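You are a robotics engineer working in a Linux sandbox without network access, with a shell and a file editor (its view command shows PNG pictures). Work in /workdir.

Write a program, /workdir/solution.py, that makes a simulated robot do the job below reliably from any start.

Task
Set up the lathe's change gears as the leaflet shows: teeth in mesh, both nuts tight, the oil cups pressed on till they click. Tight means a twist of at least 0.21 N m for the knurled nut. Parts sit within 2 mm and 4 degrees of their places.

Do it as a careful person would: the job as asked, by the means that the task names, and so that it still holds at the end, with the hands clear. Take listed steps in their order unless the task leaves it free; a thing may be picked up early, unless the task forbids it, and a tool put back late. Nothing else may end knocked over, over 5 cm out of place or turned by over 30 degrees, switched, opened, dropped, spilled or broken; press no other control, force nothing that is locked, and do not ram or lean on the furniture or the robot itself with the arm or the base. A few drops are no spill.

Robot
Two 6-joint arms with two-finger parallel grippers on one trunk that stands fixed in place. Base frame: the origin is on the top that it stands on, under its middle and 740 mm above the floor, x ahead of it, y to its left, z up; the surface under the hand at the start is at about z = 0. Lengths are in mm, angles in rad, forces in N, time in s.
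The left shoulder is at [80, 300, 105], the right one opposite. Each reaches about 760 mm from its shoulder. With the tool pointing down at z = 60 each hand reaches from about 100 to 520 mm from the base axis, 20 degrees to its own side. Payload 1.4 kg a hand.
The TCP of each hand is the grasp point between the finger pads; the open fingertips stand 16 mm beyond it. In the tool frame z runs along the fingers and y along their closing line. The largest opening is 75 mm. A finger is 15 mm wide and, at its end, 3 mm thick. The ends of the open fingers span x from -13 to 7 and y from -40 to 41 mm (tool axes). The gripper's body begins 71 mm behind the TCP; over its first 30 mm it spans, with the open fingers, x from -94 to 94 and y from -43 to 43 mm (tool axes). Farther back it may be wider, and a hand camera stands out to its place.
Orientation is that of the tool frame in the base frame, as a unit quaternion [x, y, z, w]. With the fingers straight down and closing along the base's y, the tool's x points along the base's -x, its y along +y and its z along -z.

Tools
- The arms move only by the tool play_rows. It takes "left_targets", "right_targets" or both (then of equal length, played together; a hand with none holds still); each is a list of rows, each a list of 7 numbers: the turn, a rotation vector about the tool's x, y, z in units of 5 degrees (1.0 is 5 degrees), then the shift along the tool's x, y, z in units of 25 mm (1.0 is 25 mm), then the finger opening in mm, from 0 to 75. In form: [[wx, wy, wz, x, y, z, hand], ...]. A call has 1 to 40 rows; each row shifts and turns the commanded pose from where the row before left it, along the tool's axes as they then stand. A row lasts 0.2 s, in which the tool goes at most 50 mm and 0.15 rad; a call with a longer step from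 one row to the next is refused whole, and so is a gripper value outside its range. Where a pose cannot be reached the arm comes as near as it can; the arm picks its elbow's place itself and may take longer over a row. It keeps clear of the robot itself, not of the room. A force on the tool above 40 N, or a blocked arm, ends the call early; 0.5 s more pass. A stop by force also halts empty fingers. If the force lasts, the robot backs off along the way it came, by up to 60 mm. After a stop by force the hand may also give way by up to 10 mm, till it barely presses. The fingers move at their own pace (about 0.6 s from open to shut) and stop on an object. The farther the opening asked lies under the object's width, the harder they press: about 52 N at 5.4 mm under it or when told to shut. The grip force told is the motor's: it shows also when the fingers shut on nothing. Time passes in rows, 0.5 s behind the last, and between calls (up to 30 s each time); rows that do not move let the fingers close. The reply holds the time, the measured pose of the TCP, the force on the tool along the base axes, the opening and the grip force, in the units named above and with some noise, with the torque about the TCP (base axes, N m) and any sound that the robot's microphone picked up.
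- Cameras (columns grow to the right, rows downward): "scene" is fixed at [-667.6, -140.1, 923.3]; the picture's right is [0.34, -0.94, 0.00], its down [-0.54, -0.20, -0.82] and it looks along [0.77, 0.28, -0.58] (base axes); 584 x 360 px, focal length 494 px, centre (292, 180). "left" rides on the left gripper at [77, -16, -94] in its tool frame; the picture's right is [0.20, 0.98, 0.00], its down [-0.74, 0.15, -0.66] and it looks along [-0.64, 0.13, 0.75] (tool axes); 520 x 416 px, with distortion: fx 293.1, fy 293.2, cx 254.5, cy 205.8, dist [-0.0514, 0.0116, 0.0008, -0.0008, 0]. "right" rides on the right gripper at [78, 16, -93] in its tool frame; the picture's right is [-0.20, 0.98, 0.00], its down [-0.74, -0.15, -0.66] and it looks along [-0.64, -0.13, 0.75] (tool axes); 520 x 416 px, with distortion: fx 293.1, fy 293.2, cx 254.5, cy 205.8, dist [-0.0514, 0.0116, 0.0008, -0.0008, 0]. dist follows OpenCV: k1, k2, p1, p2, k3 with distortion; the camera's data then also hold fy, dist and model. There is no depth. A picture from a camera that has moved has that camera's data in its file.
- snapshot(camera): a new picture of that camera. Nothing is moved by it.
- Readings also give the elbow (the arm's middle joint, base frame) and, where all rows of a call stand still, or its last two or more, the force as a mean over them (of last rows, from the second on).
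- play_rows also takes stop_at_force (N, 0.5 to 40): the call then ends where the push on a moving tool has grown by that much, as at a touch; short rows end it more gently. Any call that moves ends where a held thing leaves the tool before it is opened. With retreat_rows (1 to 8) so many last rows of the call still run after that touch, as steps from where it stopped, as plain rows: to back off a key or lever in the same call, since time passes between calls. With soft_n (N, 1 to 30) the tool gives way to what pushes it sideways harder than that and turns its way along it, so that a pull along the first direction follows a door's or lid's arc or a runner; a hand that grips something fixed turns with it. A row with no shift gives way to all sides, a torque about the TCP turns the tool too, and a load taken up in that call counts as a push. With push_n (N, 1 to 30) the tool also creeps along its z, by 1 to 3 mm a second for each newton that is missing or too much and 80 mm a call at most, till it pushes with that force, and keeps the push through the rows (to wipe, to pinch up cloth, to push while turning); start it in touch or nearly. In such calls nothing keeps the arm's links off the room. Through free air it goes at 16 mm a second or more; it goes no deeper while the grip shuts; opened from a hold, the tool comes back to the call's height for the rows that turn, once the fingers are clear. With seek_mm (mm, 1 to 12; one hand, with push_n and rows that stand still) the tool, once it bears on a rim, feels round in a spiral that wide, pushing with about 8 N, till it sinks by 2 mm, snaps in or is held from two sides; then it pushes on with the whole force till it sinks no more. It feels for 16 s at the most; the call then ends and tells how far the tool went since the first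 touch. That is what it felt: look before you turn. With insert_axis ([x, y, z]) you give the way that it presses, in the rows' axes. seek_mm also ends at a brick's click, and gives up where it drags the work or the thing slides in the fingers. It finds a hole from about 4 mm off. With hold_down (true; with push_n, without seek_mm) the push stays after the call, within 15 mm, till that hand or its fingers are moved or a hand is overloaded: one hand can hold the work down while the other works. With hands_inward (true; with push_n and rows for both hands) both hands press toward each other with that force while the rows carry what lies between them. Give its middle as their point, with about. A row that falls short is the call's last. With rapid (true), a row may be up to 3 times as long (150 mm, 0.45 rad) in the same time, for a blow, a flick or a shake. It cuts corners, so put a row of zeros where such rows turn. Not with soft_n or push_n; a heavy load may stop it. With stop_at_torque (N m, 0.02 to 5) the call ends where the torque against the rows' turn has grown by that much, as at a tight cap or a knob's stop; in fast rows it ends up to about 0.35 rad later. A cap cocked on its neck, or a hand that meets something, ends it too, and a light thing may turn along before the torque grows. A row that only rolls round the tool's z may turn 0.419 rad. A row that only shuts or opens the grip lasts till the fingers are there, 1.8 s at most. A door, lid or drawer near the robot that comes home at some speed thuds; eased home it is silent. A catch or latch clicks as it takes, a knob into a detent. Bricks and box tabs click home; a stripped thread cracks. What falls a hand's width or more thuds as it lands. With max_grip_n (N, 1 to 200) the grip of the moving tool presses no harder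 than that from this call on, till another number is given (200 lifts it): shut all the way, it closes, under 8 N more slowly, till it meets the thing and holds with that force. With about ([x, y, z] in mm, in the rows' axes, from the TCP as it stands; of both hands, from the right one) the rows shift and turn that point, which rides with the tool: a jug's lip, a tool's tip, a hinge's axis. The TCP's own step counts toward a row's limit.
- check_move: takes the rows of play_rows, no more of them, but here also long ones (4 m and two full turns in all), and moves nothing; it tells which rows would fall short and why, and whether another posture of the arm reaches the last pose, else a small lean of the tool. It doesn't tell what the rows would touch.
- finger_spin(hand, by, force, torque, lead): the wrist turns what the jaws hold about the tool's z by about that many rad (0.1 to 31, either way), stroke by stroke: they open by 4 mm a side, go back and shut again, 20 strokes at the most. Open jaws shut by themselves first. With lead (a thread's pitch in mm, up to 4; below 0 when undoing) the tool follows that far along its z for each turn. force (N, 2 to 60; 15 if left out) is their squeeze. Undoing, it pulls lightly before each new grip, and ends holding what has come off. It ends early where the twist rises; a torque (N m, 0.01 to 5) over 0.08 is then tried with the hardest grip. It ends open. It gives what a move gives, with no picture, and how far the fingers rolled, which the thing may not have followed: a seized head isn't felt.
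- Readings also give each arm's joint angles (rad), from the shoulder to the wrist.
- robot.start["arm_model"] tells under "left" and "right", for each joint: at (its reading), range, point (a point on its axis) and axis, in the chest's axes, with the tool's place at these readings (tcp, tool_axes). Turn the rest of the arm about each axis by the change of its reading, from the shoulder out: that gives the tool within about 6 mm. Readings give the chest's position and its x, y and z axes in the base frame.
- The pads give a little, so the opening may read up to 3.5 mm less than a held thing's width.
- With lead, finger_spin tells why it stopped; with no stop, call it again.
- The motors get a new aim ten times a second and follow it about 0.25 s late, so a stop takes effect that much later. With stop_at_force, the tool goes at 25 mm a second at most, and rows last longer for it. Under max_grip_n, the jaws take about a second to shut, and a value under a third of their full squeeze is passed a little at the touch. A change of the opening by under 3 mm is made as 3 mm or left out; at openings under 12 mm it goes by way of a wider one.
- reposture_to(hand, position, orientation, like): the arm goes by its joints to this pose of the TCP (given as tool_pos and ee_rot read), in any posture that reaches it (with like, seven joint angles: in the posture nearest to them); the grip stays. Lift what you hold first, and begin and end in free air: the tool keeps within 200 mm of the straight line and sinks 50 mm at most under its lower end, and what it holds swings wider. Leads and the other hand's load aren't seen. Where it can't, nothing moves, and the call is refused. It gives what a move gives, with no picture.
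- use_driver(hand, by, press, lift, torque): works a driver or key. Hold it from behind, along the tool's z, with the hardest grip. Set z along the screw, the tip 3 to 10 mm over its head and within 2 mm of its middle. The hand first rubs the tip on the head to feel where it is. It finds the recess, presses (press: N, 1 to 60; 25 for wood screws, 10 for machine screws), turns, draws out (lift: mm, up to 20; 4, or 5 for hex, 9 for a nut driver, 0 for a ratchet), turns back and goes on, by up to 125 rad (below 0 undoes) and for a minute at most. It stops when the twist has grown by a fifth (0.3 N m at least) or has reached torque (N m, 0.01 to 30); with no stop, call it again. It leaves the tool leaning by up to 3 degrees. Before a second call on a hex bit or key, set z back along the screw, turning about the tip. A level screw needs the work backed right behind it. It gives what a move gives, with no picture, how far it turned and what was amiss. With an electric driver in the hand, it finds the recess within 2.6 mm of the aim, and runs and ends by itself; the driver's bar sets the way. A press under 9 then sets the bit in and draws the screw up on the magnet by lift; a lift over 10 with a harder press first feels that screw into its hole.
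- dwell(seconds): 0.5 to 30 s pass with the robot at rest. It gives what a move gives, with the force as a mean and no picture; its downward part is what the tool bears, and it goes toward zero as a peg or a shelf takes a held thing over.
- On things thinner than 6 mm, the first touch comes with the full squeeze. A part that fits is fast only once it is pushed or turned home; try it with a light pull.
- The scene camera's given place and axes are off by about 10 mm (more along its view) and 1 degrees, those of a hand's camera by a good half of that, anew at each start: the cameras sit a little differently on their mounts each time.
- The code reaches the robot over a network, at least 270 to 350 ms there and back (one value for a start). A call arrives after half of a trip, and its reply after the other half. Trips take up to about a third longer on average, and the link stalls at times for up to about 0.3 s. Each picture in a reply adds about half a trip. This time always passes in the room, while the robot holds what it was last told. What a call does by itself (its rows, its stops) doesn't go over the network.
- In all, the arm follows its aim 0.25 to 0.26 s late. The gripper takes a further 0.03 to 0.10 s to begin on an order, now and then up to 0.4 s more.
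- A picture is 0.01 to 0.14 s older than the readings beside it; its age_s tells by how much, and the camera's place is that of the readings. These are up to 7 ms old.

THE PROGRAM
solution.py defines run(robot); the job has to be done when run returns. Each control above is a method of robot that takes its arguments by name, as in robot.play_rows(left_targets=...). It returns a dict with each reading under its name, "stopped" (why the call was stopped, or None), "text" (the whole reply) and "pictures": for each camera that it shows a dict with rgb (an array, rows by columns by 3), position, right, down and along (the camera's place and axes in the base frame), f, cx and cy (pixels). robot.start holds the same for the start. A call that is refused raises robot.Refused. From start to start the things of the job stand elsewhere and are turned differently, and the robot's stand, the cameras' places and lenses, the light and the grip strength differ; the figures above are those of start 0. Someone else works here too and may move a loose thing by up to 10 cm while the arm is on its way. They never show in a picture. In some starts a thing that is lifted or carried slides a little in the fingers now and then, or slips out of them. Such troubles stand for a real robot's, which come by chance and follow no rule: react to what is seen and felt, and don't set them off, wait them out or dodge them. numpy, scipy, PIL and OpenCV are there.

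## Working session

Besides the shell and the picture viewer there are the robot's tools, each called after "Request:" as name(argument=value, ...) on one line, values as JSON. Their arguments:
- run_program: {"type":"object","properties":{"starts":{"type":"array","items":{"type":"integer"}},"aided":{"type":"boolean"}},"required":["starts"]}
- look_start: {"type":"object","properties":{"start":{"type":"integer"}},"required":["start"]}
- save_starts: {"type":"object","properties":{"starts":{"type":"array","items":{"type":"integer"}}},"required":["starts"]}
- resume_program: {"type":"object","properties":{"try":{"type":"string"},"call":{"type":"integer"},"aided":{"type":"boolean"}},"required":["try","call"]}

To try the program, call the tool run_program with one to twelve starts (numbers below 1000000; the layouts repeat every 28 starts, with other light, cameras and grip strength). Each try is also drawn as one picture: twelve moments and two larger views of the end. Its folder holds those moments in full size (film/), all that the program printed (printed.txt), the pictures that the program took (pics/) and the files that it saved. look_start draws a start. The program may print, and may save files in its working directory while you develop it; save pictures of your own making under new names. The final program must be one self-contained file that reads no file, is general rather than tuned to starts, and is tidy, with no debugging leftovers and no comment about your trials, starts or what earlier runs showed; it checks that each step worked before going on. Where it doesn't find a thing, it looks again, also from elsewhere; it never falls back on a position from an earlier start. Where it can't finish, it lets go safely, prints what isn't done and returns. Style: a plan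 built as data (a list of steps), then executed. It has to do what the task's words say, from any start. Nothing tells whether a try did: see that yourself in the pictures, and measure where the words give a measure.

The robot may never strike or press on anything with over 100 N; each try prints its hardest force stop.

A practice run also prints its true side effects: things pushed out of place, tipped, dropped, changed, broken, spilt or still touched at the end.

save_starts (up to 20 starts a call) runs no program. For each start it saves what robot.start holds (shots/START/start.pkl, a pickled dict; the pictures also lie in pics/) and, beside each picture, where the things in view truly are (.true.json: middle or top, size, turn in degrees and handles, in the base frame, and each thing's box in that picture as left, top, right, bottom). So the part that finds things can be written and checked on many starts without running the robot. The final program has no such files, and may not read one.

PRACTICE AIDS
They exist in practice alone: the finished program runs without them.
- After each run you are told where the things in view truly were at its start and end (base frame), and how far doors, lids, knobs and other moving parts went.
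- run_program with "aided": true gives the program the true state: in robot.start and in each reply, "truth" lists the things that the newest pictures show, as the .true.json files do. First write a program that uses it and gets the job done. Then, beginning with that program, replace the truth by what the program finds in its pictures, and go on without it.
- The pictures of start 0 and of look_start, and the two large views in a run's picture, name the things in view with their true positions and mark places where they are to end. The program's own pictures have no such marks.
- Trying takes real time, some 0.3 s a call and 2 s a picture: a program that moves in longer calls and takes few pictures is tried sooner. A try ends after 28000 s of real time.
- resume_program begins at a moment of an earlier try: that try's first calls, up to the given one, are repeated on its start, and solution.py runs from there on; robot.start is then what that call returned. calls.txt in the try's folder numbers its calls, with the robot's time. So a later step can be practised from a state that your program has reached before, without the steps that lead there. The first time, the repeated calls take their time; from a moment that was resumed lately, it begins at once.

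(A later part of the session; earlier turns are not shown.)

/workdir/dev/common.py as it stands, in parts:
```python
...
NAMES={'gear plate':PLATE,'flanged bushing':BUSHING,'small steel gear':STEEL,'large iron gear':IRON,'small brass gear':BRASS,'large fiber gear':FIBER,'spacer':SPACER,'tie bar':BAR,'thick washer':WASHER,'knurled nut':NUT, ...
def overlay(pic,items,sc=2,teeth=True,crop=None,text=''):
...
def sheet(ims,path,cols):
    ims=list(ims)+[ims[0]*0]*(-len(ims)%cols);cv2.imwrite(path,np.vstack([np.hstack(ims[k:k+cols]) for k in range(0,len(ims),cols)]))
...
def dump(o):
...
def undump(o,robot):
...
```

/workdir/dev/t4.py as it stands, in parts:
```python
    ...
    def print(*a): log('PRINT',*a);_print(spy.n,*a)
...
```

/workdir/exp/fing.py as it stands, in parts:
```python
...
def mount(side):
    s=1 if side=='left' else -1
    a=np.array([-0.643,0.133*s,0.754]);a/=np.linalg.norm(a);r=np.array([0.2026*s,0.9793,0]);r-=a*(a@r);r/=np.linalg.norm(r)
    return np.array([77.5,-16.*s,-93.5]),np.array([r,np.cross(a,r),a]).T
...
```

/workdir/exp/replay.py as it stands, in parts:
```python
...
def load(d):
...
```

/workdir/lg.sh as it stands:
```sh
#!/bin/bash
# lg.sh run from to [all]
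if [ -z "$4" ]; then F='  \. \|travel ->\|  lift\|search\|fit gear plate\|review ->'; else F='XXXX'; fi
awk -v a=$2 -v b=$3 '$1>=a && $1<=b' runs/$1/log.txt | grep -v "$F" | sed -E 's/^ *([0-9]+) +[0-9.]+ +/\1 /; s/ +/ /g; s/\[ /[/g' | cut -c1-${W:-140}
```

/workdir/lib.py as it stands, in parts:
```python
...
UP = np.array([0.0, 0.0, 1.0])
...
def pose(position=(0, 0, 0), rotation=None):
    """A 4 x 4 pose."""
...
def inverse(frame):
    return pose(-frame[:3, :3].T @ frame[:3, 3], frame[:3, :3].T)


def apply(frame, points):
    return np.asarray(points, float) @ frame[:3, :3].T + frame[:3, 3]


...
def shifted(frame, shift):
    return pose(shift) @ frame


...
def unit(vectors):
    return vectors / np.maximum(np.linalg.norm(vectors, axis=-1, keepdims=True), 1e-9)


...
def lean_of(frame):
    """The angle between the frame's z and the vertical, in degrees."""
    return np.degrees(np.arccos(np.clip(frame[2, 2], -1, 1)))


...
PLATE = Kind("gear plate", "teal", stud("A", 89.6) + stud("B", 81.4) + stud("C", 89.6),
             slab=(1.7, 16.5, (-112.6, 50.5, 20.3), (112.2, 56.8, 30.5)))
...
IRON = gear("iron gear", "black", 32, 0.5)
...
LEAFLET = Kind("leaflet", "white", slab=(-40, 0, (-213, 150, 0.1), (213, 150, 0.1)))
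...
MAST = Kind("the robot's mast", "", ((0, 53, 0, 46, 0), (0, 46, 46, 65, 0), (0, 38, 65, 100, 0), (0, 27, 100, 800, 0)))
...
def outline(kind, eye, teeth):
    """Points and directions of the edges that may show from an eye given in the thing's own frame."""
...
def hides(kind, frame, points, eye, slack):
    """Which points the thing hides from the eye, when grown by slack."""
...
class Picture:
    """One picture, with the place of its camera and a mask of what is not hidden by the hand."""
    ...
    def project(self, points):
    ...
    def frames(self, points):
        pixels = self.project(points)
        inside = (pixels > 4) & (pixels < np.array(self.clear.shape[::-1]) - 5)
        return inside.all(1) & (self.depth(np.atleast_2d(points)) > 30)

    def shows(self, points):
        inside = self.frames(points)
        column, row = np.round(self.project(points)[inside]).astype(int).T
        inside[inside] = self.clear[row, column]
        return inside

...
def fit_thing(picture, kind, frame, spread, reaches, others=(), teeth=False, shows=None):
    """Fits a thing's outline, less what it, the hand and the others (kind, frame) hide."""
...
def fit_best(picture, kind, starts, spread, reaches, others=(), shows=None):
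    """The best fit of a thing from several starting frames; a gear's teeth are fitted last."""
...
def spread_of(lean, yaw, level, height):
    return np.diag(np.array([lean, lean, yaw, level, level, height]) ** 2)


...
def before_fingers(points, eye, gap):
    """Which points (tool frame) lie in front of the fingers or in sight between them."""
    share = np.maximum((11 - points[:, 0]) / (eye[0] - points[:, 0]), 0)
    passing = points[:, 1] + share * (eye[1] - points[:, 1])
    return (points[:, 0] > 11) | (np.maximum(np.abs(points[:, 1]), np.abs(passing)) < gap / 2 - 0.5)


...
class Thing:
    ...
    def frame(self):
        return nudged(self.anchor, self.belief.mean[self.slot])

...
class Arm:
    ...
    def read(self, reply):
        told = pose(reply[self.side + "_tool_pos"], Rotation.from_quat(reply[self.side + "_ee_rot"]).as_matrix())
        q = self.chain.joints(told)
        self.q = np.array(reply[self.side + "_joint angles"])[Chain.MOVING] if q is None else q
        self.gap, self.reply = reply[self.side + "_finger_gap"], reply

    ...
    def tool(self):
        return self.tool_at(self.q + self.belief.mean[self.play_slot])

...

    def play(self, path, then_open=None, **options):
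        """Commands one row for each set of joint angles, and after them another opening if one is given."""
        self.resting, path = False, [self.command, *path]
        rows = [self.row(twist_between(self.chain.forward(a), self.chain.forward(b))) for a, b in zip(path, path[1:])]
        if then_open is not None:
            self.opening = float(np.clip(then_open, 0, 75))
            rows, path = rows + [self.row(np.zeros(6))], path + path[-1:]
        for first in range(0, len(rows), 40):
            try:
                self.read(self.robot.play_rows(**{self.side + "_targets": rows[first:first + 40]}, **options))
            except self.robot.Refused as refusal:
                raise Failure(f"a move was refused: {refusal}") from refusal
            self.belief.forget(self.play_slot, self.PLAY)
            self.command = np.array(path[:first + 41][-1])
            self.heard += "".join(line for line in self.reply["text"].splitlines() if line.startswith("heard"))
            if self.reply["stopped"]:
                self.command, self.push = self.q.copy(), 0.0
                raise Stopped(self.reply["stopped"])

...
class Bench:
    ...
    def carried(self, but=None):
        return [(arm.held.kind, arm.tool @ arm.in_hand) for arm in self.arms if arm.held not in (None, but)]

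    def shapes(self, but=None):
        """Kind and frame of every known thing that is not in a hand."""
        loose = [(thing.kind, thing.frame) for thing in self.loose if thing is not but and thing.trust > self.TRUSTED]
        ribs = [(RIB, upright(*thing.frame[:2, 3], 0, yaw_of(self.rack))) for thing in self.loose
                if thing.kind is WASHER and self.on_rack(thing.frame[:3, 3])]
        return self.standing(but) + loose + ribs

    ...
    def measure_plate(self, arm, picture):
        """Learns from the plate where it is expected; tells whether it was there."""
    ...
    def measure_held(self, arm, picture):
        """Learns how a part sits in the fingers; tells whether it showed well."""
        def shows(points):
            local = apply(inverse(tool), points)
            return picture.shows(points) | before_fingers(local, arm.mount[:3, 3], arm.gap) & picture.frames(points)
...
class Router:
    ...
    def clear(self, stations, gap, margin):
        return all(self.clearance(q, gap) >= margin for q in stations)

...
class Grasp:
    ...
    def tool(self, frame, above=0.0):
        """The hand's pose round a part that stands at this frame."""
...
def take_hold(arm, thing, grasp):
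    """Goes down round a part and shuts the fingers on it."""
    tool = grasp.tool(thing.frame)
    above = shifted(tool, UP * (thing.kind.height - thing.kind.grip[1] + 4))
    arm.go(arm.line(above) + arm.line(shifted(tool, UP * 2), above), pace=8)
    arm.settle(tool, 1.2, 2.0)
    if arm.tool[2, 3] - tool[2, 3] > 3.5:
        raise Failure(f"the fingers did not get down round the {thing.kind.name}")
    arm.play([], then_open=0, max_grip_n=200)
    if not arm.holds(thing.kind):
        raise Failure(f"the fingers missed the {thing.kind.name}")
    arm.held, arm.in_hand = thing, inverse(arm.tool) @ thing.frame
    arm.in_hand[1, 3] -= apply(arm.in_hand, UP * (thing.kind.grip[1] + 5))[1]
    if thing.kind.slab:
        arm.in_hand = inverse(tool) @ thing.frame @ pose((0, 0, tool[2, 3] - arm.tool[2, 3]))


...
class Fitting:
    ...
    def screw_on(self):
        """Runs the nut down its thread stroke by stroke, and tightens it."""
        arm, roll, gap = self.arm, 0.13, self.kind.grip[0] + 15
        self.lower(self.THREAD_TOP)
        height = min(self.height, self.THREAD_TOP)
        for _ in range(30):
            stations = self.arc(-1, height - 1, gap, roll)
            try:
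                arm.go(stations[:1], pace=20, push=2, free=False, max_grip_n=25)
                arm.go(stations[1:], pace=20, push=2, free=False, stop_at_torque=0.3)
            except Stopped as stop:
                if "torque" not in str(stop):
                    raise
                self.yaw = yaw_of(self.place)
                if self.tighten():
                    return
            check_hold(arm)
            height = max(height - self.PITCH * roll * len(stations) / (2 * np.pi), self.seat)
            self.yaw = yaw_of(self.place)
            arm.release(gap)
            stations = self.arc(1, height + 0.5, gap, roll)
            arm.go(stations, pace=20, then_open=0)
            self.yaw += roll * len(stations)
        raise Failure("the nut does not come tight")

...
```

```bash
cd /workdir && cat > exp/rec.py <<'E'
import sys;sys.path.insert(0,'/workdir')
import lib
from lib import *
exec(open('/workdir/dev/common.py').read())
_R={}
def recs(run):
    if run not in _R: _R[run]=pickle.load(open(f'/workdir/runs/{run}/recs.pkl','rb'))
    return _R[run]
def get(run,i):
    e=recs(run)[i];b=undump(pickle.loads(e['bench']),None)
    p=Picture(dict(rgb=e['rgb'],f=e['focal'][0],fy=e['focal'][1],cx=e['centre'][0],cy=e['centre'][1],dist=e['dist']),e['camera'].copy())
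    p.clear=np.unpackbits(e['clear'])[:p.clear.size].reshape(p.clear.shape).astype(bool);p.wood=e['wood']
    return b,next((a for a in b.arms if a.side==e['side']),None),p,e
def tr(e,kind,near):
    T=[t for t in e['truth'] or [] if NAMES.get(t['name']) is kind]
    return min(T,key=lambda t:np.linalg.norm(np.array(t['centre'])-near),default=None)
if __name__=='__main__':
    ims=[]
    for a in sys.argv[2:]:
        run,i=a.split(':');b,arm,p,e=get(run,int(i))
        ims.append(overlay(p,[s for s in b.shapes() if s[0] not in(MAST,LEAFLET)]+b.carried() if sys.argv[1]=='o' else [],sc=1.25,text=a))
    sheet(ims,'/workdir/view/r.png',min(len(ims),2 if len(ims)<5 else 3))
E
./lg.sh 044_start1 333 337 a; python exp/rec.py o 044_start1:47 044_start1:48 044_start1:55 044_start1:53
```

```text
333 . 8 l [375.5 149.7 129.2] h1.21 t-0.21 gap 23.8 F[4. -1.1 0.7] tz -0.06 
333 travel -> True
334 look 48
334 fit tie bar q 0.38 n 117 [379.5 150. 111. ] lean 1.3
334 fit tie bar q 0.75 n 116 [375.5 146.5 109.9] lean 1.6
334 measure_held -> True in_hand [7.1 -0. 17.7] tilt 0.224 side -0.007 err [-1.4 -1.5 0.9]
334 fit gear plate q 1.00 n 37 [371.8 143.2 0.1] lean 0.2
334 fit gear plate q 0.15 n 34 [394.5 6.2 0.6] lean 0.1
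334 line_up FAILS the tie bar could not be lined up with the stud
334 PRINT Trouble: the tie bar could not be lined up with the stud.
334 lift 
335 . 1 l [378.9 148.3 143.8] h1.21 t-0.21 gap 23.8 F[-2.8 1.6 -4.1] tz -0.03 
335 line_up 
336 . 1 l [377.7 152.3 133.5] h1.19 t-0.22 gap 23.8 F[5.7 -2.9 0. ] tz 0.02 
336 travel -> True
337 look 49
337 fit tie bar q 0.73 n 116 [375. 150. 112.9] lean 1.3
337 fit tie bar q 0.73 n 109 [371.3 146. 117.1] lean 1.1
337 measure_held -> True in_hand [7.9 -0. 19.4] tilt 0.203 side -0.012 err [-1. -0.1 0.9]
337 fit gear plate q 1.00 n 41 [372. 144.9 0.3] lean 0.1
```

View /workdir/view/r.png

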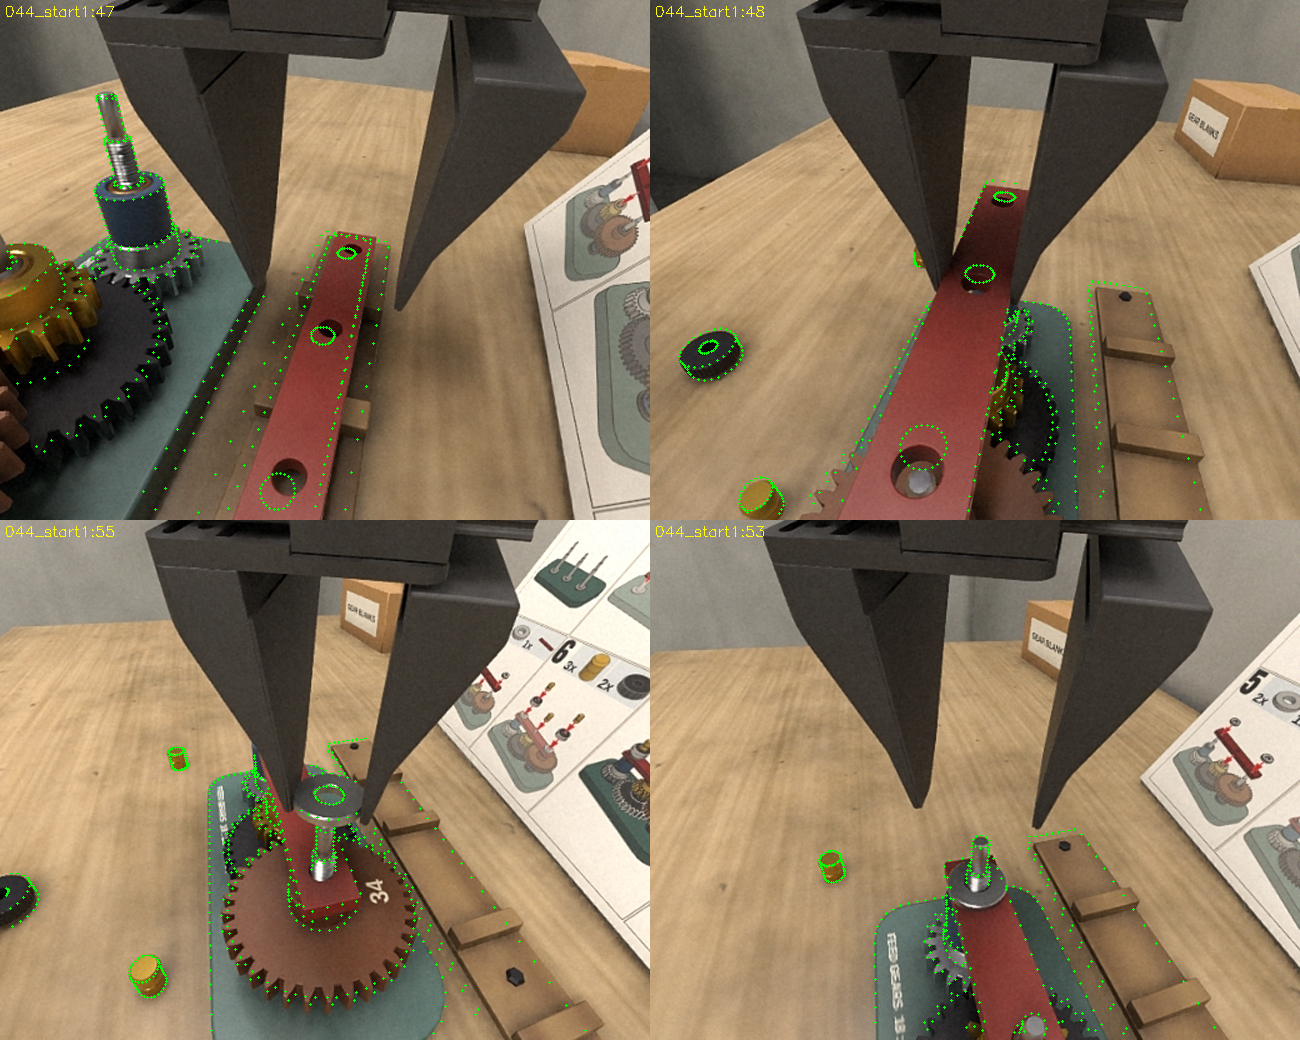

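```bash
cd /workdir && cat > exp/t_held.py <<'E'
from rec import *
import sys
for run in sys.argv[1:]:
  print('--',run)
  for i,e in enumerate(recs(run)):
    b,arm,p,e=get(run,i)
    if not arm or not arm.held: continue
    k=arm.held.kind;f0=arm.tool@arm.in_hand;t=tr(e,k,f0[:3,3]);tp=tr(e,PLATE,f0[:3,3])
    if not t: print(i,k.name,'no truth');continue
    ok=b.measure_held(arm,p);b.measure_plate(arm,p);f1=arm.tool@arm.in_hand;f0=f1@inverse(arm.in_hand)@get(run,i)[1].in_hand
    off=(b.plate.frame[:3,3]-tp['centre'])*[1,1,0] if tp else np.zeros(3);h=14 if k is IRON else k.height/2
    R=arm.tool[:3,:3]
    e0,e1=((apply(f,UP*h)-t['centre']-off)@R for f in(f0,f1))
    flag='  <<' if np.linalg.norm(e1)>2 else ('  slid' if np.linalg.norm(e0)>3 else '')
    if flag or abs(t.get('tilt',0))>3: print(i,k.name[:6],ok,'prior',e0,'post',e1,f"lean {lean_of(f0):.1f} {lean_of(f1):.1f} true {t.get('tilt')}",flag)
E
cd exp; python t_held.py 044_start1 044_start2 044_start3 044_start5
```

```text
-- 044_start1
41 brass  True prior [ 0.2  0.4 -3.1] post [-0.3  0.5  0.3] lean 1.4 1.1 true 1   slid
48 tie ba True prior [-4.7 -0.7 -0.5] post [ 0.  -0.8 -1. ] lean 1.1 1.6 true 1   slid
55 washer True prior [-1.   0.   0.5] post [ 2.5 -0.3 -3.5] lean 0.5 1.6 true 0   <<
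69 oil cu True prior [ -47.1 -111.8 -110.4] post [ -46.8 -111.8 -110.6] lean 0.3 0.8 true 0   <<
72 oil cu True prior [ -66.  -168.5  -93.4] post [ -65.2 -168.2  -93.5] lean 0.8 9.7 true 0   <<
-- 044_start2
23 bushin True prior [ 4.2  1.1 -1.9] post [ 2.8  1.  -2. ] lean 0.7 1.5 true 1   <<
41 iron g True prior [-0.1  4.9 -0.9] post [ 0.3  4.6 -2.4] lean 1.2 1.3 true 1   <<
54 brass  True prior [3.7 0.1 0.8] post [-0.1  0.   1.2] lean 1.2 1.2 true 1   slid
73 washer True prior [ 1.1  1.6 -0.9] post [-0.3  1.8  1.8] lean 0.2 1.2 true 0   <<
-- 044_start3
14 bushin True prior [ 0.9  0.8 -0.5] post [ 1.7  0.8 -1.2] lean 0.7 1.8 true 1   <<
60 tie ba True prior [-3.8  0.9  1. ] post [-1.   0.9  0.3] lean 1.3 1.2 true 1   slid
75 oil cu True prior [ -30.2 -323.5 -106.5] post [ -26.7 -323.8 -109.9] lean 0.4 10.8 true 0   <<
76 oil cu True prior [ 129.6 -200.   -26.9] post [ 129.3 -200.   -26.8] lean 0.4 0.5 true 0   <<
81 oil cu True prior [ 28.2 -58.1 -21. ] post [ 27.4 -58.1 -21.1] lean 0.8 1.0 true 0   <<
84 oil cu True prior [  27.1 -125.7  -26.7] post [  29.7 -126.1  -29.8] lean 0.3 11.0 true 0   <<
-- 044_start5
17 bushin True prior [0.3 0.1 0.8] post [-1.9  0.5  1.9] lean 0.8 3.0 true 1   <<
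23 bushin True prior [-0.1 -0.3  0.3] post [-2.  -0.3  0.2] lean 0.6 3.8 true 1   <<
25 bushin True prior [ 1.2  1.2 -0.9] post [ 1.8  1.1 -1.5] lean 1.0 2.4 true 1   <<
46 brass  True prior [-0.5  0.5 -7. ] post [ 4.3 -0.3 -6. ] lean 1.2 3.0 true 1   <<
53 fiber  True prior [-2.4  1.3  1.6] post [-1.6  1.4  1.9] lean 1.7 1.8 true 2   <<
73 knurle True prior [11.3  0.6 -2.1] post [ 4.9  0.3 -6.2] lean 1.0 1.4 true 2   <<
```

```bash
cd /workdir && W=110 ./lg.sh 044_start1 418 483 a | grep " \. \|tighten\|descend\|PRINT" | sed 's/stop_at_torque/sat/; s/then_open/op/; s/max_grip_n/mg/' | head -75
```

```text
419 . 12 l [258.3 287.5 57. ] h0.00 t-0.21 gap 55.2 F[-0.1 -0.6 1.7] tz 0.04 
421 . 5 l [263.7 286.7 22.8] h0.00 t-0.22 gap 55.2 F[0.1 1.7 2.5] tz 0.00 
422 . 1 l [266.1 286.3 21.4] h0.00 t-0.23 gap 55.2 F[0.2 1.2 2.6] tz 0.05 
423 . 1 l [265.9 286.5 20.8] h-0.00 t-0.23 gap 55.2 F[0.9 1.1 2.2] tz 0.00 
424 . 0 {'op': 0, 'mg': 200} l [265.9 286.2 20.6] h-0.00 t-0.23 gap 30.7 F[0.3 1.7 4.4] tz 0.00
425 . 3 l [267.4 286.5 45. ] h-0.00 t-0.23 gap 30.7 F[0. -0.9 -4.2] tz 0.04 
426 . 12 l [419.8 193.8 138. ] h0.00 t-0.22 gap 30.7 F[-5.7 1.4 -3.7] tz -0.01 
428 . 1 l [419.9 194. 131.6] h0.00 t-0.22 gap 30.7 F[5.8 -1. 1.7] tz -0.01 
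429 . 1 l [423.5 193.4 130. ] h-0.00 t-0.24 gap 30.7 F[4.5 0.1 1.2] tz 0.00 
430 . 1 l [422.3 193.9 128.3] h-0.00 t-0.23 gap 30.7 F[6.2 -1.2 1.9] tz -0.01 
431 . 3 l [423. 193.8 119.4] h-0.00 t-0.23 gap 30.7 F[4.5 -0.9 1.9] tz -0.05 
431 descend -> [100.2 0. ] h 99.3 xy [-1. 0.6] lean 0.1 yaw 2.15 push 0.0
432 . 3 l [422.1 193.5 113.1] h-0.00 t-0.24 gap 30.2 F[5.1 -1.3 5.1] tz -0.02 
432 descend -> [88. 0.] h 93.0 xy [-0.2 0.4] lean 0.4 yaw 2.15 push 0.0
433 . 3 l [422. 193.5 112.4] h-0.00 t-0.24 gap 30.0 F[2.3 0.7 5.8] tz -0.03 
433 descend -> [88. 0.7] h 92.4 xy [-0.2 0.3] lean 0.5 yaw 2.15 push 0.7479390463234253
434 . 2 {'mg': 25} l [421.7 193. 112.4] h-0.11 t-0.24 gap 30.5 F[-4.8 1.2 0.2] tz 0.04 
435 . 12 {'sat': 0.3} l [422.8 194. 112.1] h-1.68 t-0.24 gap 30.5 F[-6.7 1.9 -1.3] tz 0.08 
436 . 1 {'op': 46.2} l [424.4 194.7 112.7] h-1.69 t-0.24 gap 46.3 F[2.3 0. 1.2] tz -0.03 
437 . 26 {'op': 0} l [423.5 193.8 113.2] h1.71 t-0.23 gap 31.2 F[-5.4 1.4 -1.3] tz -0.03 
438 . 2 {'mg': 25} l [423.2 191.9 112.7] h1.59 t-0.23 gap 31.2 F[3.6 0. 7.5] tz 0.09 
439 . 25 {'sat': 0.3} l [423.2 194. 111.7] h-1.64 t-0.25 gap 31.2 F[-4.8 2.1 0.8] tz 0.05 
440 . 1 {'op': 46.2} l [424.5 195.4 112.1] h-1.66 t-0.25 gap 46.1 F[0.3 0.2 -0.6] tz -0.03 
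441 . 27 {'op': 0} l [423.2 193.8 112.4] h1.75 t-0.23 gap 30.5 F[-6.6 2.2 -0.5] tz -0.06 
442 . 2 {'mg': 25} l [423.2 192.2 111.8] h1.63 t-0.23 gap 30.5 F[3.4 -1.2 8.5] tz 0.09 
443 . 26 {'sat': 0.3} l [423.1 194.3 110.8] h-1.75 t-0.24 gap 30.5 F[-4.7 1.1 0.3] tz 0.05 
444 . 1 {'op': 46.2} l [424.6 194.9 111. ] h-1.77 t-0.24 gap 46.3 F[1.8 -0.5 1.5] tz -0.06 
445 . 28 {'op': 0} l [423.3 194.2 111. ] h1.77 t-0.23 gap 30.7 F[-5.9 0.8 0.4] tz -0.04 
446 . 2 {'mg': 25} l [423.1 192.3 110.7] h1.65 t-0.23 gap 30.7 F[2.9 -0.7 9.3] tz 0.09 
447 . 26 {'sat': 0.3} l [423. 193.9 109.5] h-1.72 t-0.24 gap 30.7 F[-5. 1.9 -0.8] tz 0.10 
448 . 1 {'op': 46.2} l [425.2 194.6 109.8] h-1.73 t-0.24 gap 46.8 F[2.4 0.1 0.6] tz -0.07 
449 . 28 {'op': 0} l [423.2 193.5 110.2] h1.80 t-0.22 gap 31.2 F[-3.8 0.5 -0.3] tz -0.04 
450 . 2 {'mg': 25} l [422.9 192.4 109.8] h1.68 t-0.23 gap 31.2 F[4.7 -0.7 8.9] tz 0.09 
451 . 26 {'sat': 0.3} l [423.1 194.3 108.5] h-1.69 t-0.24 gap 31.0 F[-4.7 1.4 -0.1] tz 0.07 
452 . 1 {'op': 46.2} l [423.5 195.5 109.2] h-1.70 t-0.25 gap 46.1 F[-0.7 -0.6 0.7] tz -0.07 
453 . 28 {'op': 0} l [423.1 193.6 108.4] h1.84 t-0.22 gap 31.2 F[-3.7 1. -0.3] tz -0.07 
454 . 2 {'mg': 25} l [423.3 192.6 108. ] h1.71 t-0.23 gap 31.2 F[4.5 -0.7 7.9] tz 0.06 
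455 . 27 {'sat': 0.3} l [422.8 194. 106.8] h-1.78 t-0.24 gap 31.0 F[-4.9 0.6 0.2] tz 0.05 
456 . 1 {'op': 46.2} l [425.2 194.8 106.1] h-1.80 t-0.24 gap 46.1 F[4.1 -0.9 1.9] tz -0.05 
457 . 28 {'op': 0} l [422.9 194.5 107.3] h1.86 t-0.22 gap 31.2 F[-5.2 1.4 0.1] tz -0.06 
458 . 2 {'mg': 25} l [423.6 193.1 107.2] h1.75 t-0.23 gap 31.0 F[-2.1 1.7 1.9] tz 0.07 
459 . 27 {'sat': 0.3} l [422.6 193.9 105.6] h-1.75 t-0.24 gap 31.0 F[-5.4 1.2 -0.4] tz 0.08 
460 . 1 {'op': 46.2} l [424.9 194.8 104.8] h-1.77 t-0.24 gap 45.8 F[3.3 -0.7 3. ] tz -0.02 
461 . 29 {'op': 0} l [422.8 194.7 106.4] h1.89 t-0.22 gap 31.0 F[-5.9 1.3 0.5] tz -0.02 
462 . 2 {'mg': 25} l [423.4 193. 106. ] h1.78 t-0.23 gap 31.0 F[-2.3 1.4 1.7] tz 0.06 
463 . 27 {'sat': 0.3} l [422.5 193.9 104.5] h-1.72 t-0.24 gap 30.7 F[-5.8 1.7 -0.2] tz 0.08 
464 . 1 {'op': 46.2} l [424.7 194.6 104. ] h-1.74 t-0.24 gap 45.6 F[4.4 -1.1 1.7] tz -0.04 
465 . 28 {'op': 0} l [422.9 194. 105.6] h1.80 t-0.22 gap 30.7 F[-4.5 0.7 -0.2] tz -0.08 
466 . 2 {'mg': 25} l [423.5 192.6 105.4] h1.68 t-0.23 gap 30.7 F[-1.6 0.5 1.8] tz 0.06 
467 . 27 {'sat': 0.3} l [422.7 194.2 104.1] h-1.82 t-0.24 gap 30.7 F[-4.4 2. 0.9] tz 0.08 
468 . 1 {'op': 46.2} l [424.4 194.6 103.8] h-1.83 t-0.24 gap 46.6 F[3.9 -0.9 1.4] tz -0.03 
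469 . 28 {'op': 0} l [422.9 194.7 104.6] h1.84 t-0.22 gap 30.5 F[-6. 1.3 0.3] tz -0.02 
470 . 2 {'mg': 25} l [423.5 192.8 104.4] h1.72 t-0.23 gap 30.5 F[-1.9 1.4 5.8] tz 0.08 
471 . 27 {'sat': 0.3} l [422.3 194. 103.8] h-1.78 t-0.25 gap 30.5 F[-3.7 1.8 0.1] tz 0.04 
472 . 1 {'op': 46.2} l [423.5 195.3 102.5] h-1.80 t-0.25 gap 46.3 F[4.6 -0.7 2.3] tz -0.01 
473 . 29 {'op': 0} l [423.2 194.6 103.5] h1.86 t-0.22 gap 30.5 F[-3.1 0.7 0. ] tz -0.06 
474 . 2 {'mg': 25} l [423.4 193.3 103.3] h1.75 t-0.23 gap 30.5 F[-1.7 1.2 2.7] tz 0.06 
475 . 27 {'sat': 0.3} l [422.3 193.8 102. ] h-1.75 t-0.25 gap 30.5 F[-5.5 1.3 0.5] tz 0.07 
476 . 1 {'op': 46.2} l [423.2 195.2 100.1] h-1.76 t-0.25 gap 46.3 F[3.8 -0.8 1.6] tz -0.04 
477 . 29 {'op': 0} l [422.9 195.5 102.2] h1.90 t-0.22 gap 30.2 F[-5.2 1.3 -0.5] tz -0.08 
478 . 2 {'mg': 25} l [423.5 193.6 102. ] h1.78 t-0.23 gap 30.2 F[-0.6 -0.1 3.5] tz 0.09 
479 . 28 {'sat': 0.3} l [422.9 193.4 100.8] h-1.57 t-0.26 gap 30.5 F[1.5 -0.5 2. ] tz -0.31 stopped
479 tighten 
480 . 5 l [422. 193.7 100.6] h-1.66 t-0.25 gap 30.5 F[-4.9 1.3 -0.2] tz 0.44 
480 tighten -> True h 80.6 xy [0.6 0.3] lean 1.2 yaw 0.50 push 0.0
481 . 1 {'op': 45.2} l [421.1 193.9 100.6] h-1.63 t-0.25 gap 45.6 F[1.1 -0.3 1. ] tz -0.02 
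482 . 4 l [421.7 193.6 137.4] h-1.62 t-0.25 gap 45.6 F[-5.9 1.1 -2.6] tz -0.05 
483 . 1 l [420.9 194.6 138.9] h-1.62 t-0.25 gap 45.6 F[-1.1 -0.4 -1.2] tz -0.06 
```

```bash
cd /workdir && S='s/stop_at_torque/sat/; s/then_open/op/; s/max_grip_n/mg/'; W=120 ./lg.sh 044_start1 498 510 a | grep " \. \|tighten\|descend\|PRINT\|held" | sed "$S"; echo ...; W=120 ./lg.sh 044_start1 544 566 a | grep " \. \|tighten\|descend\|PRINT\|inspect ->" | sed "$S"; echo ...;  W=120 ./lg.sh 044_start1 638 646 a | grep " \. \|tighten\|descend\|PRINT\|inspect ->" | sed "$S"; echo; echo start2;  W=120 ./lg.sh 044_start2 534 550 a | grep " \. \|tighten\|descend\|PRINT\|inspect ->" | sed "$S"; for s in 1 2 3 5; do grep -h "inspect ->" runs/044_start$s/log.txt | grep "seat 82" | awk '{printf "%s:%.1f ", $1, $5}'; echo; done
```

```text
498 . 2 l [332.1 105.5 110.4] h0.90 t0.03 gap 30.2 F[6.1 -3.3 4.2] tz 0.06 
498 descend -> [88. 0.1] h 91.8 xy [0.4 0.4] lean 0.3 yaw 2.83 push 0.07452376904927434
499 . 1 {'mg': 25} l [331.3 106.1 110.1] h0.78 t0.03 gap 30.5 F[-4.6 3.1 -2.1] tz 0.09 
500 . 22 {'sat': 0.3} l [333.3 107.4 109.6] h-2.06 t0.04 gap 30.5 F[2.3 -1.9 2.1] tz 0.06 
501 . 1 {'op': 46.2} l [333. 107.5 109.6] h-2.07 t0.04 gap 46.6 F[1.6 -0.9 0.3] tz -0.07 
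502 . 32 {'op': 0} l [332.2 105.1 111.4] h1.98 t0.04 gap 31.0 F[3.5 -0.4 2.4] tz -0.11 
503 . 2 {'mg': 25} l [333. 107.2 110.4] h1.87 t0.03 gap 31.0 F[-3.6 1.1 1.2] tz 0.08 
504 . 30 {'sat': 0.3} l [333. 107.3 109.6] h-2.02 t0.04 gap 31.0 F[1.4 -3.1 3.1] tz 0.07 
505 . 1 {'op': 46.2} l [332.7 107.3 109.7] h-2.03 t0.04 gap 45.8 F[1.7 -0.8 0.1] tz -0.01 
506 . 32 {'op': 0} l [332.4 105.1 109.7] h2.02 t0.04 gap 31.2 F[3.5 -0.5 0.8] tz -0.04 
507 . 2 {'mg': 25} l [332.9 107.4 108.8] h1.90 t0.04 gap 31.2 F[-3.9 0.3 0.3] tz 0.08 
508 . 30 {'sat': 0.3} l [333.2 107.3 107.9] h-2.00 t0.04 gap 31.2 F[1.5 -2.8 2.8] tz 0.06 
509 . 1 {'op': 46.2} l [333.2 106.9 108. ] h-2.01 t0.04 gap 46.1 F[2. -1.4 0.2] tz -0.03 
510 . 32 {'op': 0} l [332.2 104.9 109. ] h2.05 t0.04 gap 31.0 F[3.5 -0.8 1.5] tz -0.04 
...
544 . 30 {'sat': 0.3} l [332.2 107. 97. ] h-1.97 t0.04 gap 31.2 F[2.9 -4. 4.5] tz 0.32 
545 . 1 {'op': 46.2} l [331.9 106.9 96.5] h-1.97 t0.04 gap 46.1 F[1.2 -1.2 0.9] tz -0.06 
546 . 30 {'op': 0} l [332.4 104.6 96.9] h1.95 t0.04 gap 30.7 F[4.6 -0.9 -0.1] tz -0.09 
547 . 2 {'mg': 25} l [333.2 107.1 96.5] h1.87 t0.03 gap 30.7 F[-4.7 0.3 0.2] tz 0.45 
548 . 30 {'sat': 0.3} l [332.8 107.5 97.2] h-2.03 t0.04 gap 31.4 F[2.1 -3.7 2.9] tz 0.29 
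549 . 1 {'op': 46.2} l [333.3 107.1 95.5] h-2.03 t0.04 gap 46.1 F[2.6 -1.7 1.9] tz -0.04 
550 . 32 {'op': 0} l [332.4 105.1 96.3] h2.03 t0.04 gap 31.2 F[3.5 -0.6 0.4] tz -0.05 
551 . 2 {'mg': 25} l [333.3 108.6 95.3] h1.91 t0.03 gap 30.7 F[-3.8 1.3 -0.4] tz 0.22 
552 . 31 {'sat': 0.3} l [343.8 118.8 96.8] h-1.78 t0.10 gap 30.2 F[-1.5 2.4 0. ] tz -0.05 stopped in row 31 (
552 tighten 
553 . 5 l [343.4 116.7 97.4] h-1.86 t0.09 gap 30.5 F[4.4 1.3 0.4] tz 0.59 
553 tighten -> True h 78.8 xy [-17.8 0.6] lean 3.7 yaw 0.12 push 0.0
554 . 2 l [347.7 117.7 111.1] h-1.92 t0.10 gap 7.7 F[0.2 0.6 -0.6] tz -0.03 stopped in row 2 (left hand): the held thing
555 . 20 l [328.4 106.3 136.2] h0.57 t0.04 gap 0.0 F[-4.6 3. -3.6] tz -0.07 
555 PRINT Trouble: the knurled nut slipped out of the fingers.
556 . 1 {'op': 45.2} l [328. 105.3 136.6] h0.58 t0.04 gap 45.6 F[1.3 -1.1 0.4] tz 0.05 
557 . 1 l [325.4 107. 137.7] h0.58 t0.05 gap 45.6 F[-3.9 2.4 -3.3] tz 0.01 
558 inspect -> 81.14945249078171 seat 82.0 err [-1.5 -1.1 1. ]
559 . 8 l [324. 108.7 136.2] h0.02 t-0.21 gap 45.6 F[3.9 -2.4 3.1] tz 0.03 
560 . 6 l [329.3 105.6 105.1] h-0.01 t-0.22 gap 45.6 F[0.9 1.1 1.6] tz 0.02 
561 . 1 l [331.5 105.4 102.9] h-0.00 t-0.22 gap 45.6 F[-0.2 -0.3 1.5] tz -0.07 
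562 . 2 l [329.1 105.9 100.3] h0.00 t-0.22 gap 45.6 F[3.6 -2.3 2. ] tz -0.05 
563 . 0 {'op': 0, 'mg': 200} l [329.7 106.6 100.2] h0.00 t-0.22 gap 30.2 F[3.5 -2. 2. ] tz -0.09 
564 . 2 {'mg': 25} l [330. 106.2 100. ] h-0.09 t-0.22 gap 30.5 F[3.2 -2.7 3.5] tz 0.51 
565 . 14 {'sat': 0.3} l [330.6 106.2 98.6] h-1.91 t-0.23 gap 31.2 F[-2.6 2.2 0.3] tz 0.28 
566 . 1 {'op': 46.2} l [330.6 106.4 98.8] h-1.93 t-0.23 gap 46.1 F[-0.4 0.7 0.1] tz -0.06 
...
638 . 1 {'op': 46.2} l [330. 110.1 102.2] h-1.87 t-0.23 gap 45.6 F[4.7 -2.9 1.6] tz -0.07 
639 . 30 {'op': 0} l [331.4 106.8 106.9] h1.93 t-0.22 gap 30.5 F[-2.7 2. 0. ] tz -0.04 
640 . 2 {'mg': 25} l [330.8 104.9 106.7] h1.83 t-0.22 gap 30.5 F[-1.2 1. 1.6] tz 0.37 
641 . 29 {'sat': 0.3} l [331.8 108.4 103.5] h-1.94 t-0.23 gap 31.0 F[-3. 0.8 -0.6] tz 0.40 
642 . 1 {'op': 46.2} l [329.5 111. 101.2] h-1.95 t-0.23 gap 46.1 F[2.2 -1.8 0.3] tz -0.03 
643 . 30 {'op': 0} l [331.4 105.8 109.2] h1.84 t-0.21 gap 30.5 F[-1.7 1.4 0. ] tz 0.00 
644 . 2 {'mg': 25} l [331.1 104.1 109. ] h1.76 t-0.22 gap 30.7 F[-1. -1.1 3.3] tz 0.35 
645 . 28 {'sat': 0.3} l [337.1 89.4 109. ] h-0.69 t-0.34 gap 0.0 F[-0.2 -0.1 -0.3] tz -0.01 stopped in row 19
645 PRINT Trouble: stopped in row 19 (left hand): the held thing left the tool; the commanded pose is now the measured o
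646 . 1 {'op': 45.2} l [337. 89.2 109. ] h-0.69 t-0.34 gap 45.1 F[0.3 0.2 -0.8] tz 0.01 

start2
534 . 1 {'op': 46.2} l [416.6 208.6 101.3] h-1.54 t-0.24 gap 46.6 F[4.1 -0.2 1.5] tz -0.06 
535 . 25 {'op': 0} l [415.1 201.8 106.5] h1.61 t-0.24 gap 30.2 F[-4.3 1.3 -0.5] tz -0.06 
536 . 2 {'mg': 25} l [415.2 201.8 105.9] h1.52 t-0.23 gap 30.5 F[4. -3. 7.6] tz 0.41 
537 . 23 {'sat': 0.3} l [417.1 209.8 102.5] h-1.49 t-0.24 gap 31.2 F[-5. 2.4 -0.1] tz 0.13 
538 . 1 {'op': 46.2} l [415.9 210. 101.3] h-1.49 t-0.24 gap 45.6 F[4. -0.6 0.8] tz -0.03 
539 . 23 {'op': 0} l [414.6 201.4 105.9] h1.53 t-0.24 gap 30.5 F[-2.8 1.5 -0.3] tz -0.07 
540 . 2 {'mg': 25} l [415. 201.6 105.2] h1.44 t-0.23 gap 31.0 F[3.8 -1.5 8.3] tz 0.36 
541 . 23 {'sat': 0.3} l [416.3 205.6 102.8] h-1.56 t-0.25 gap 30.7 F[-5.6 1.1 0.4] tz 0.28 
542 . 1 {'op': 46.2} l [416.1 205.4 102.6] h-1.57 t-0.25 gap 46.6 F[2.4 -0.9 1.6] tz -0.02 
543 . 25 {'op': 0} l [415.1 201.3 105.7] h1.57 t-0.24 gap 30.2 F[-1.1 0.2 0. ] tz -0.08 
544 . 2 {'mg': 25} l [414.7 200.6 105.9] h1.50 t-0.22 gap 30.5 F[4.6 -2.9 9. ] tz 0.50 
545 . 23 {'sat': 0.3} l [391.8 204.9 106. ] h0.40 t-0.16 gap 0.0 F[-0.4 0.1 0.1] tz 0.00 stopped in row 9 (le
545 PRINT Trouble: stopped in row 9 (left hand): the held thing left the tool; the commanded pose is now the measured on
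546 . 1 {'op': 45.2} l [391.8 204.8 106.1] h0.40 t-0.16 gap 45.4 F[-1. -0.3 -0.8] tz -0.01 
547 . 3 l [394.4 204.4 142.6] h0.40 t-0.18 gap 45.4 F[-4.4 0.7 -2.6] tz 0.02 
548 . 1 l [390.9 205.2 144.2] h0.40 t-0.17 gap 45.4 F[-5.6 2.1 -3.2] tz -0.01 
549 inspect -> 81.60812495969898 seat 82.0 err [0.1 1.5 -0.2]
550 . 4 l [407. 206.5 137.6] h0.02 t-0.21 gap 48.2 F[-4.1 0.1 -1.6] tz 0.04 
484:81.1 558:81.1 599:80.8 651:81.1 662:80.7 
549:81.6 605:81.5 663:81.5 728:81.6 
451:81.6 516:81.1 
737:81.6 
```

```bash
cd /workdir/exp && cat > v_held.py <<'E'
from rec import *
ims=[]
def ov(p,arm,k,f,text):
    sc=4;im=cv2.resize(p.rgb[:,:,::-1],None,fx=sc,fy=sc,interpolation=cv2.INTER_CUBIC)
    im=(255*(im/255.)**.7).astype(np.uint8)
    if f is not None:
        P,D=outline(k,apply(inverse(f),p.eye),True);P=apply(f,P);L=apply(inverse(arm.tool),P)
        ok=(p.shows(P)|before_fingers(L,arm.mount[:3,3],arm.gap))&~hides(k,f,P,p.eye,-.1)
        for u in p.project(P[ok]): cv2.circle(im,tuple(np.round((u+.5)*sc-.5).astype(int).tolist()),1,(0,255,0),-1)
    u=np.round(p.project(apply(arm.tool,(3,0,20)))[0]*sc).astype(int);h=170
    im=np.ascontiguousarray(im[u[1]-h:u[1]+h,u[0]-h:u[0]+h][::-1,::-1]);cv2.putText(im,text,(4,16),0,.5,(0,255,255),1);return im
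if __name__=='__main__':
  for a in sys.argv[1:]:
    run,i=a.split(':');b,arm,p,e=get(run,int(i));k=arm.held.kind;ims.append(ov(p,arm,k,arm.tool@arm.in_hand,a))
    b.measure_held(arm,p);ims.append(ov(p,arm,k,arm.tool@arm.in_hand,'post'))
  sheet(ims,'/workdir/view/r.png',4)
E
python v_held.py 044_start1:55 044_start5:23 044_start1:72 044_start5:46 044_start5:73 044_start2:41
```

```text
(no output)
```

View /workdir/view/r.png

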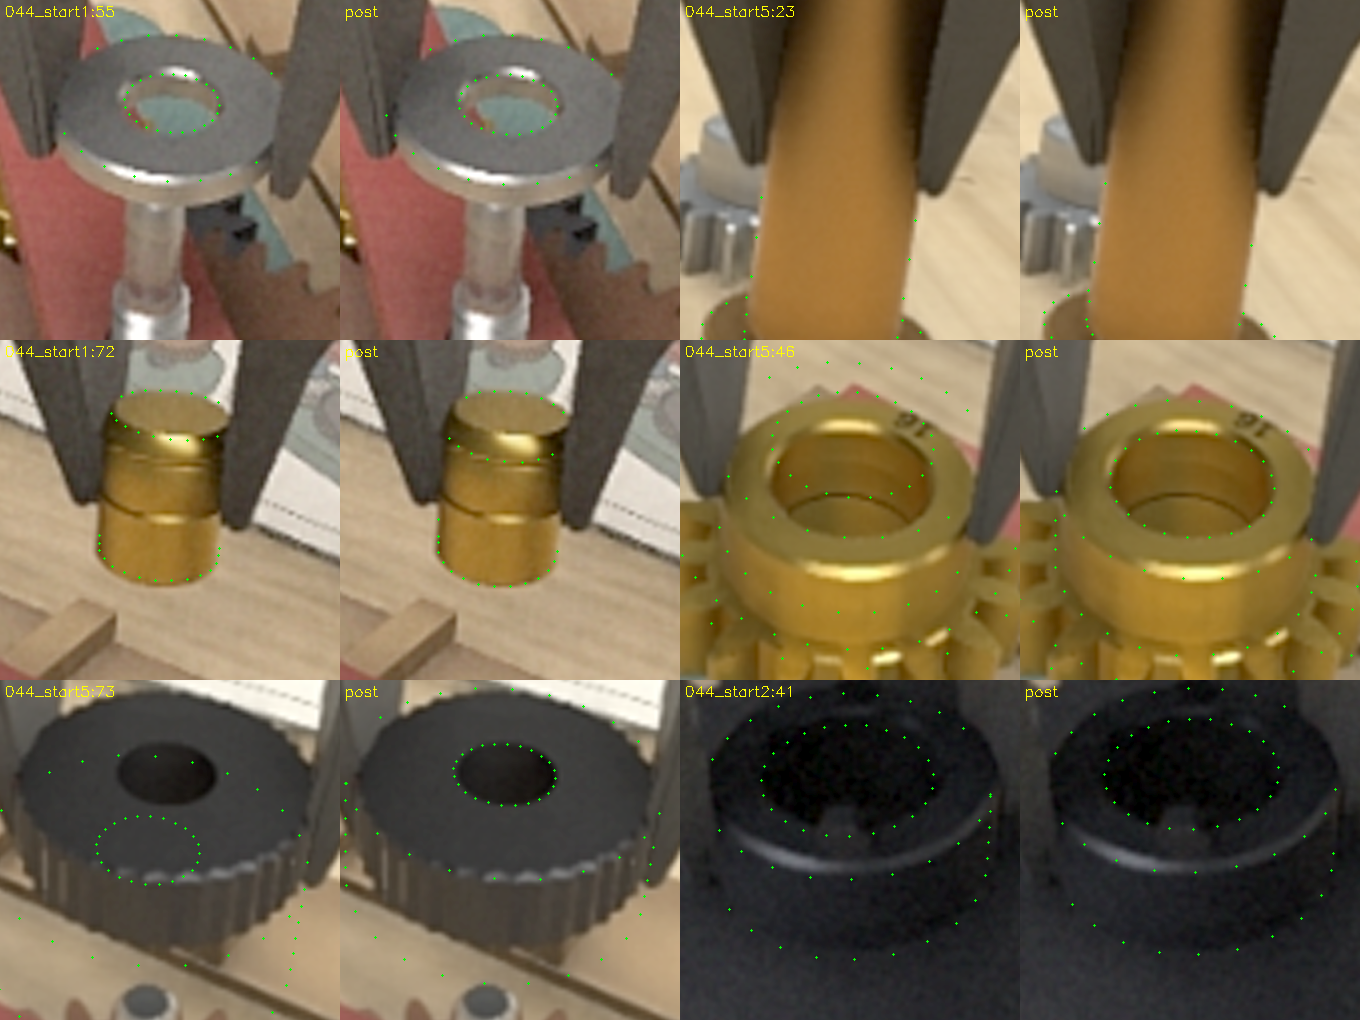

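```bash
cd /workdir/exp && cat > mk_held.py <<'E'
from rec import *
S=[]
for run in sys.argv[1:]:
  for i,e in enumerate(recs(run)):
    b,arm,p,e=get(run,i)
    if not arm or not arm.held: continue
    k=arm.held.kind;b.measure_plate(arm,p);f0=arm.tool@arm.in_hand;t=tr(e,k,f0[:3,3]);tp=tr(e,PLATE,f0[:3,3])
    off=(b.plate.frame[:3,3]-tp['centre'])*[1,1,0] if tp else np.zeros(3);h=14 if k is IRON else k.height/2
    e0=(apply(f0,UP*h)-t['centre']-off)@arm.tool[:3,:3] if t else np.zeros(3)+99
    S.append((run,i,k.name,e0 if np.linalg.norm(e0)<20 else None))
pickle.dump(S,open('held.pkl','wb'));print(len(S))
E
python mk_held.py 043_start1 044_start1 044_start2 044_start3 044_start5
cat > t_held2.py <<'E'
from rec import *
S=pickle.load(open('held.pkl','rb'));out={}
for run,i,name,e0 in S:
    b,arm,p,e=get(run,i);k=arm.held.kind;tool=arm.tool
    e0=np.zeros(3) if e0 is None else e0*[1,0,1]
    f=tool@pose(-e0)@arm.in_hand;sight=unit(apply(f,k.middle)-p.eye)
    def shows(P): return p.shows(P)|before_fingers(apply(inverse(tool),P),arm.mount[:3,3],arm.gap)&p.frames(P)
    sp=spread_of(.012,.012,1.2,1.2);sp[3:,3:]-=np.outer(sight,sight)*1.4
    f=fit_best(p,k,[f],sp,(6,4,3,2,2),shows=shows).frame
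    D=np.arange(-10,11,2.);Q=[fit_thing(p,k,shifted(f,sight*d),sp,(3,2,2),teeth=True,shows=shows).quality for d in D]
    Q=np.convolve(np.pad(Q,1,'edge'),[.25,.5,.25],'valid')
    out.setdefault(name,[]).append(f"{D[Q.argmax()]:.0f}({Q[5]:.2f}/{Q.max():.2f})")
for k,v in out.items(): print(k,' '.join(v))
E
python t_held2.py
```

```text
81
bushing -2(0.69/0.71) 0(0.70/0.70) 2(0.65/0.65) -2(0.69/0.70) -2(0.71/0.72) -2(0.64/0.65) 0(0.61/0.61) 0(0.65/0.65) -2(0.65/0.70) 0(0.63/0.63) 2(0.62/0.62) -2(0.60/0.60) 0(0.57/0.57) 2(0.52/0.53) 0(0.69/0.69) 2(0.62/0.63) 4(0.55/0.62) 0(0.64/0.64) 2(0.71/0.71) 0(0.66/0.66)
steel gear 2(0.67/0.69) 2(0.71/0.73) 2(0.72/0.74) 0(0.56/0.56) 2(0.61/0.63) 2(0.68/0.71)
iron gear 0(0.78/0.78) 0(0.79/0.79) -2(0.60/0.68) 0(0.77/0.77) 0(0.71/0.71) 0(0.76/0.76)
spacer 0(0.81/0.81) 0(0.87/0.87) -2(0.83/0.84) 0(0.86/0.86) 0(0.79/0.79) -2(0.73/0.75) 0(0.86/0.86) 0(0.85/0.85) 0(0.92/0.92) 0(0.87/0.87)
brass gear 2(0.76/0.80) 2(0.66/0.68) 2(0.74/0.78) 0(0.75/0.75)
fiber gear 0(0.80/0.80) 0(0.77/0.77) 0(0.71/0.71) 2(0.59/0.62) 0(0.75/0.75)
tie bar -2(0.72/0.76) 0(0.70/0.70) 0(0.76/0.76) -2(0.74/0.74) 0(0.72/0.72) 0(0.74/0.74)
washer 0(0.91/0.91) 0(0.87/0.87) 0(0.88/0.88) 2(0.58/0.61) -2(0.89/0.89) 0(0.83/0.83) 0(0.92/0.92) 2(0.88/0.88)
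knurled nut 2(0.67/0.67) 4(0.57/0.64) 0(0.63/0.63) 2(0.69/0.74) 2(0.69/0.71) 4(0.60/0.73) 4(0.60/0.67) -2(0.63/0.67)
oil cup -2(0.71/0.73) -2(0.62/0.70) 0(0.70/0.70) 0(0.60/0.60) 0(0.76/0.76) 0(0.74/0.74) 0(0.79/0.79) 0(0.72/0.72)
```

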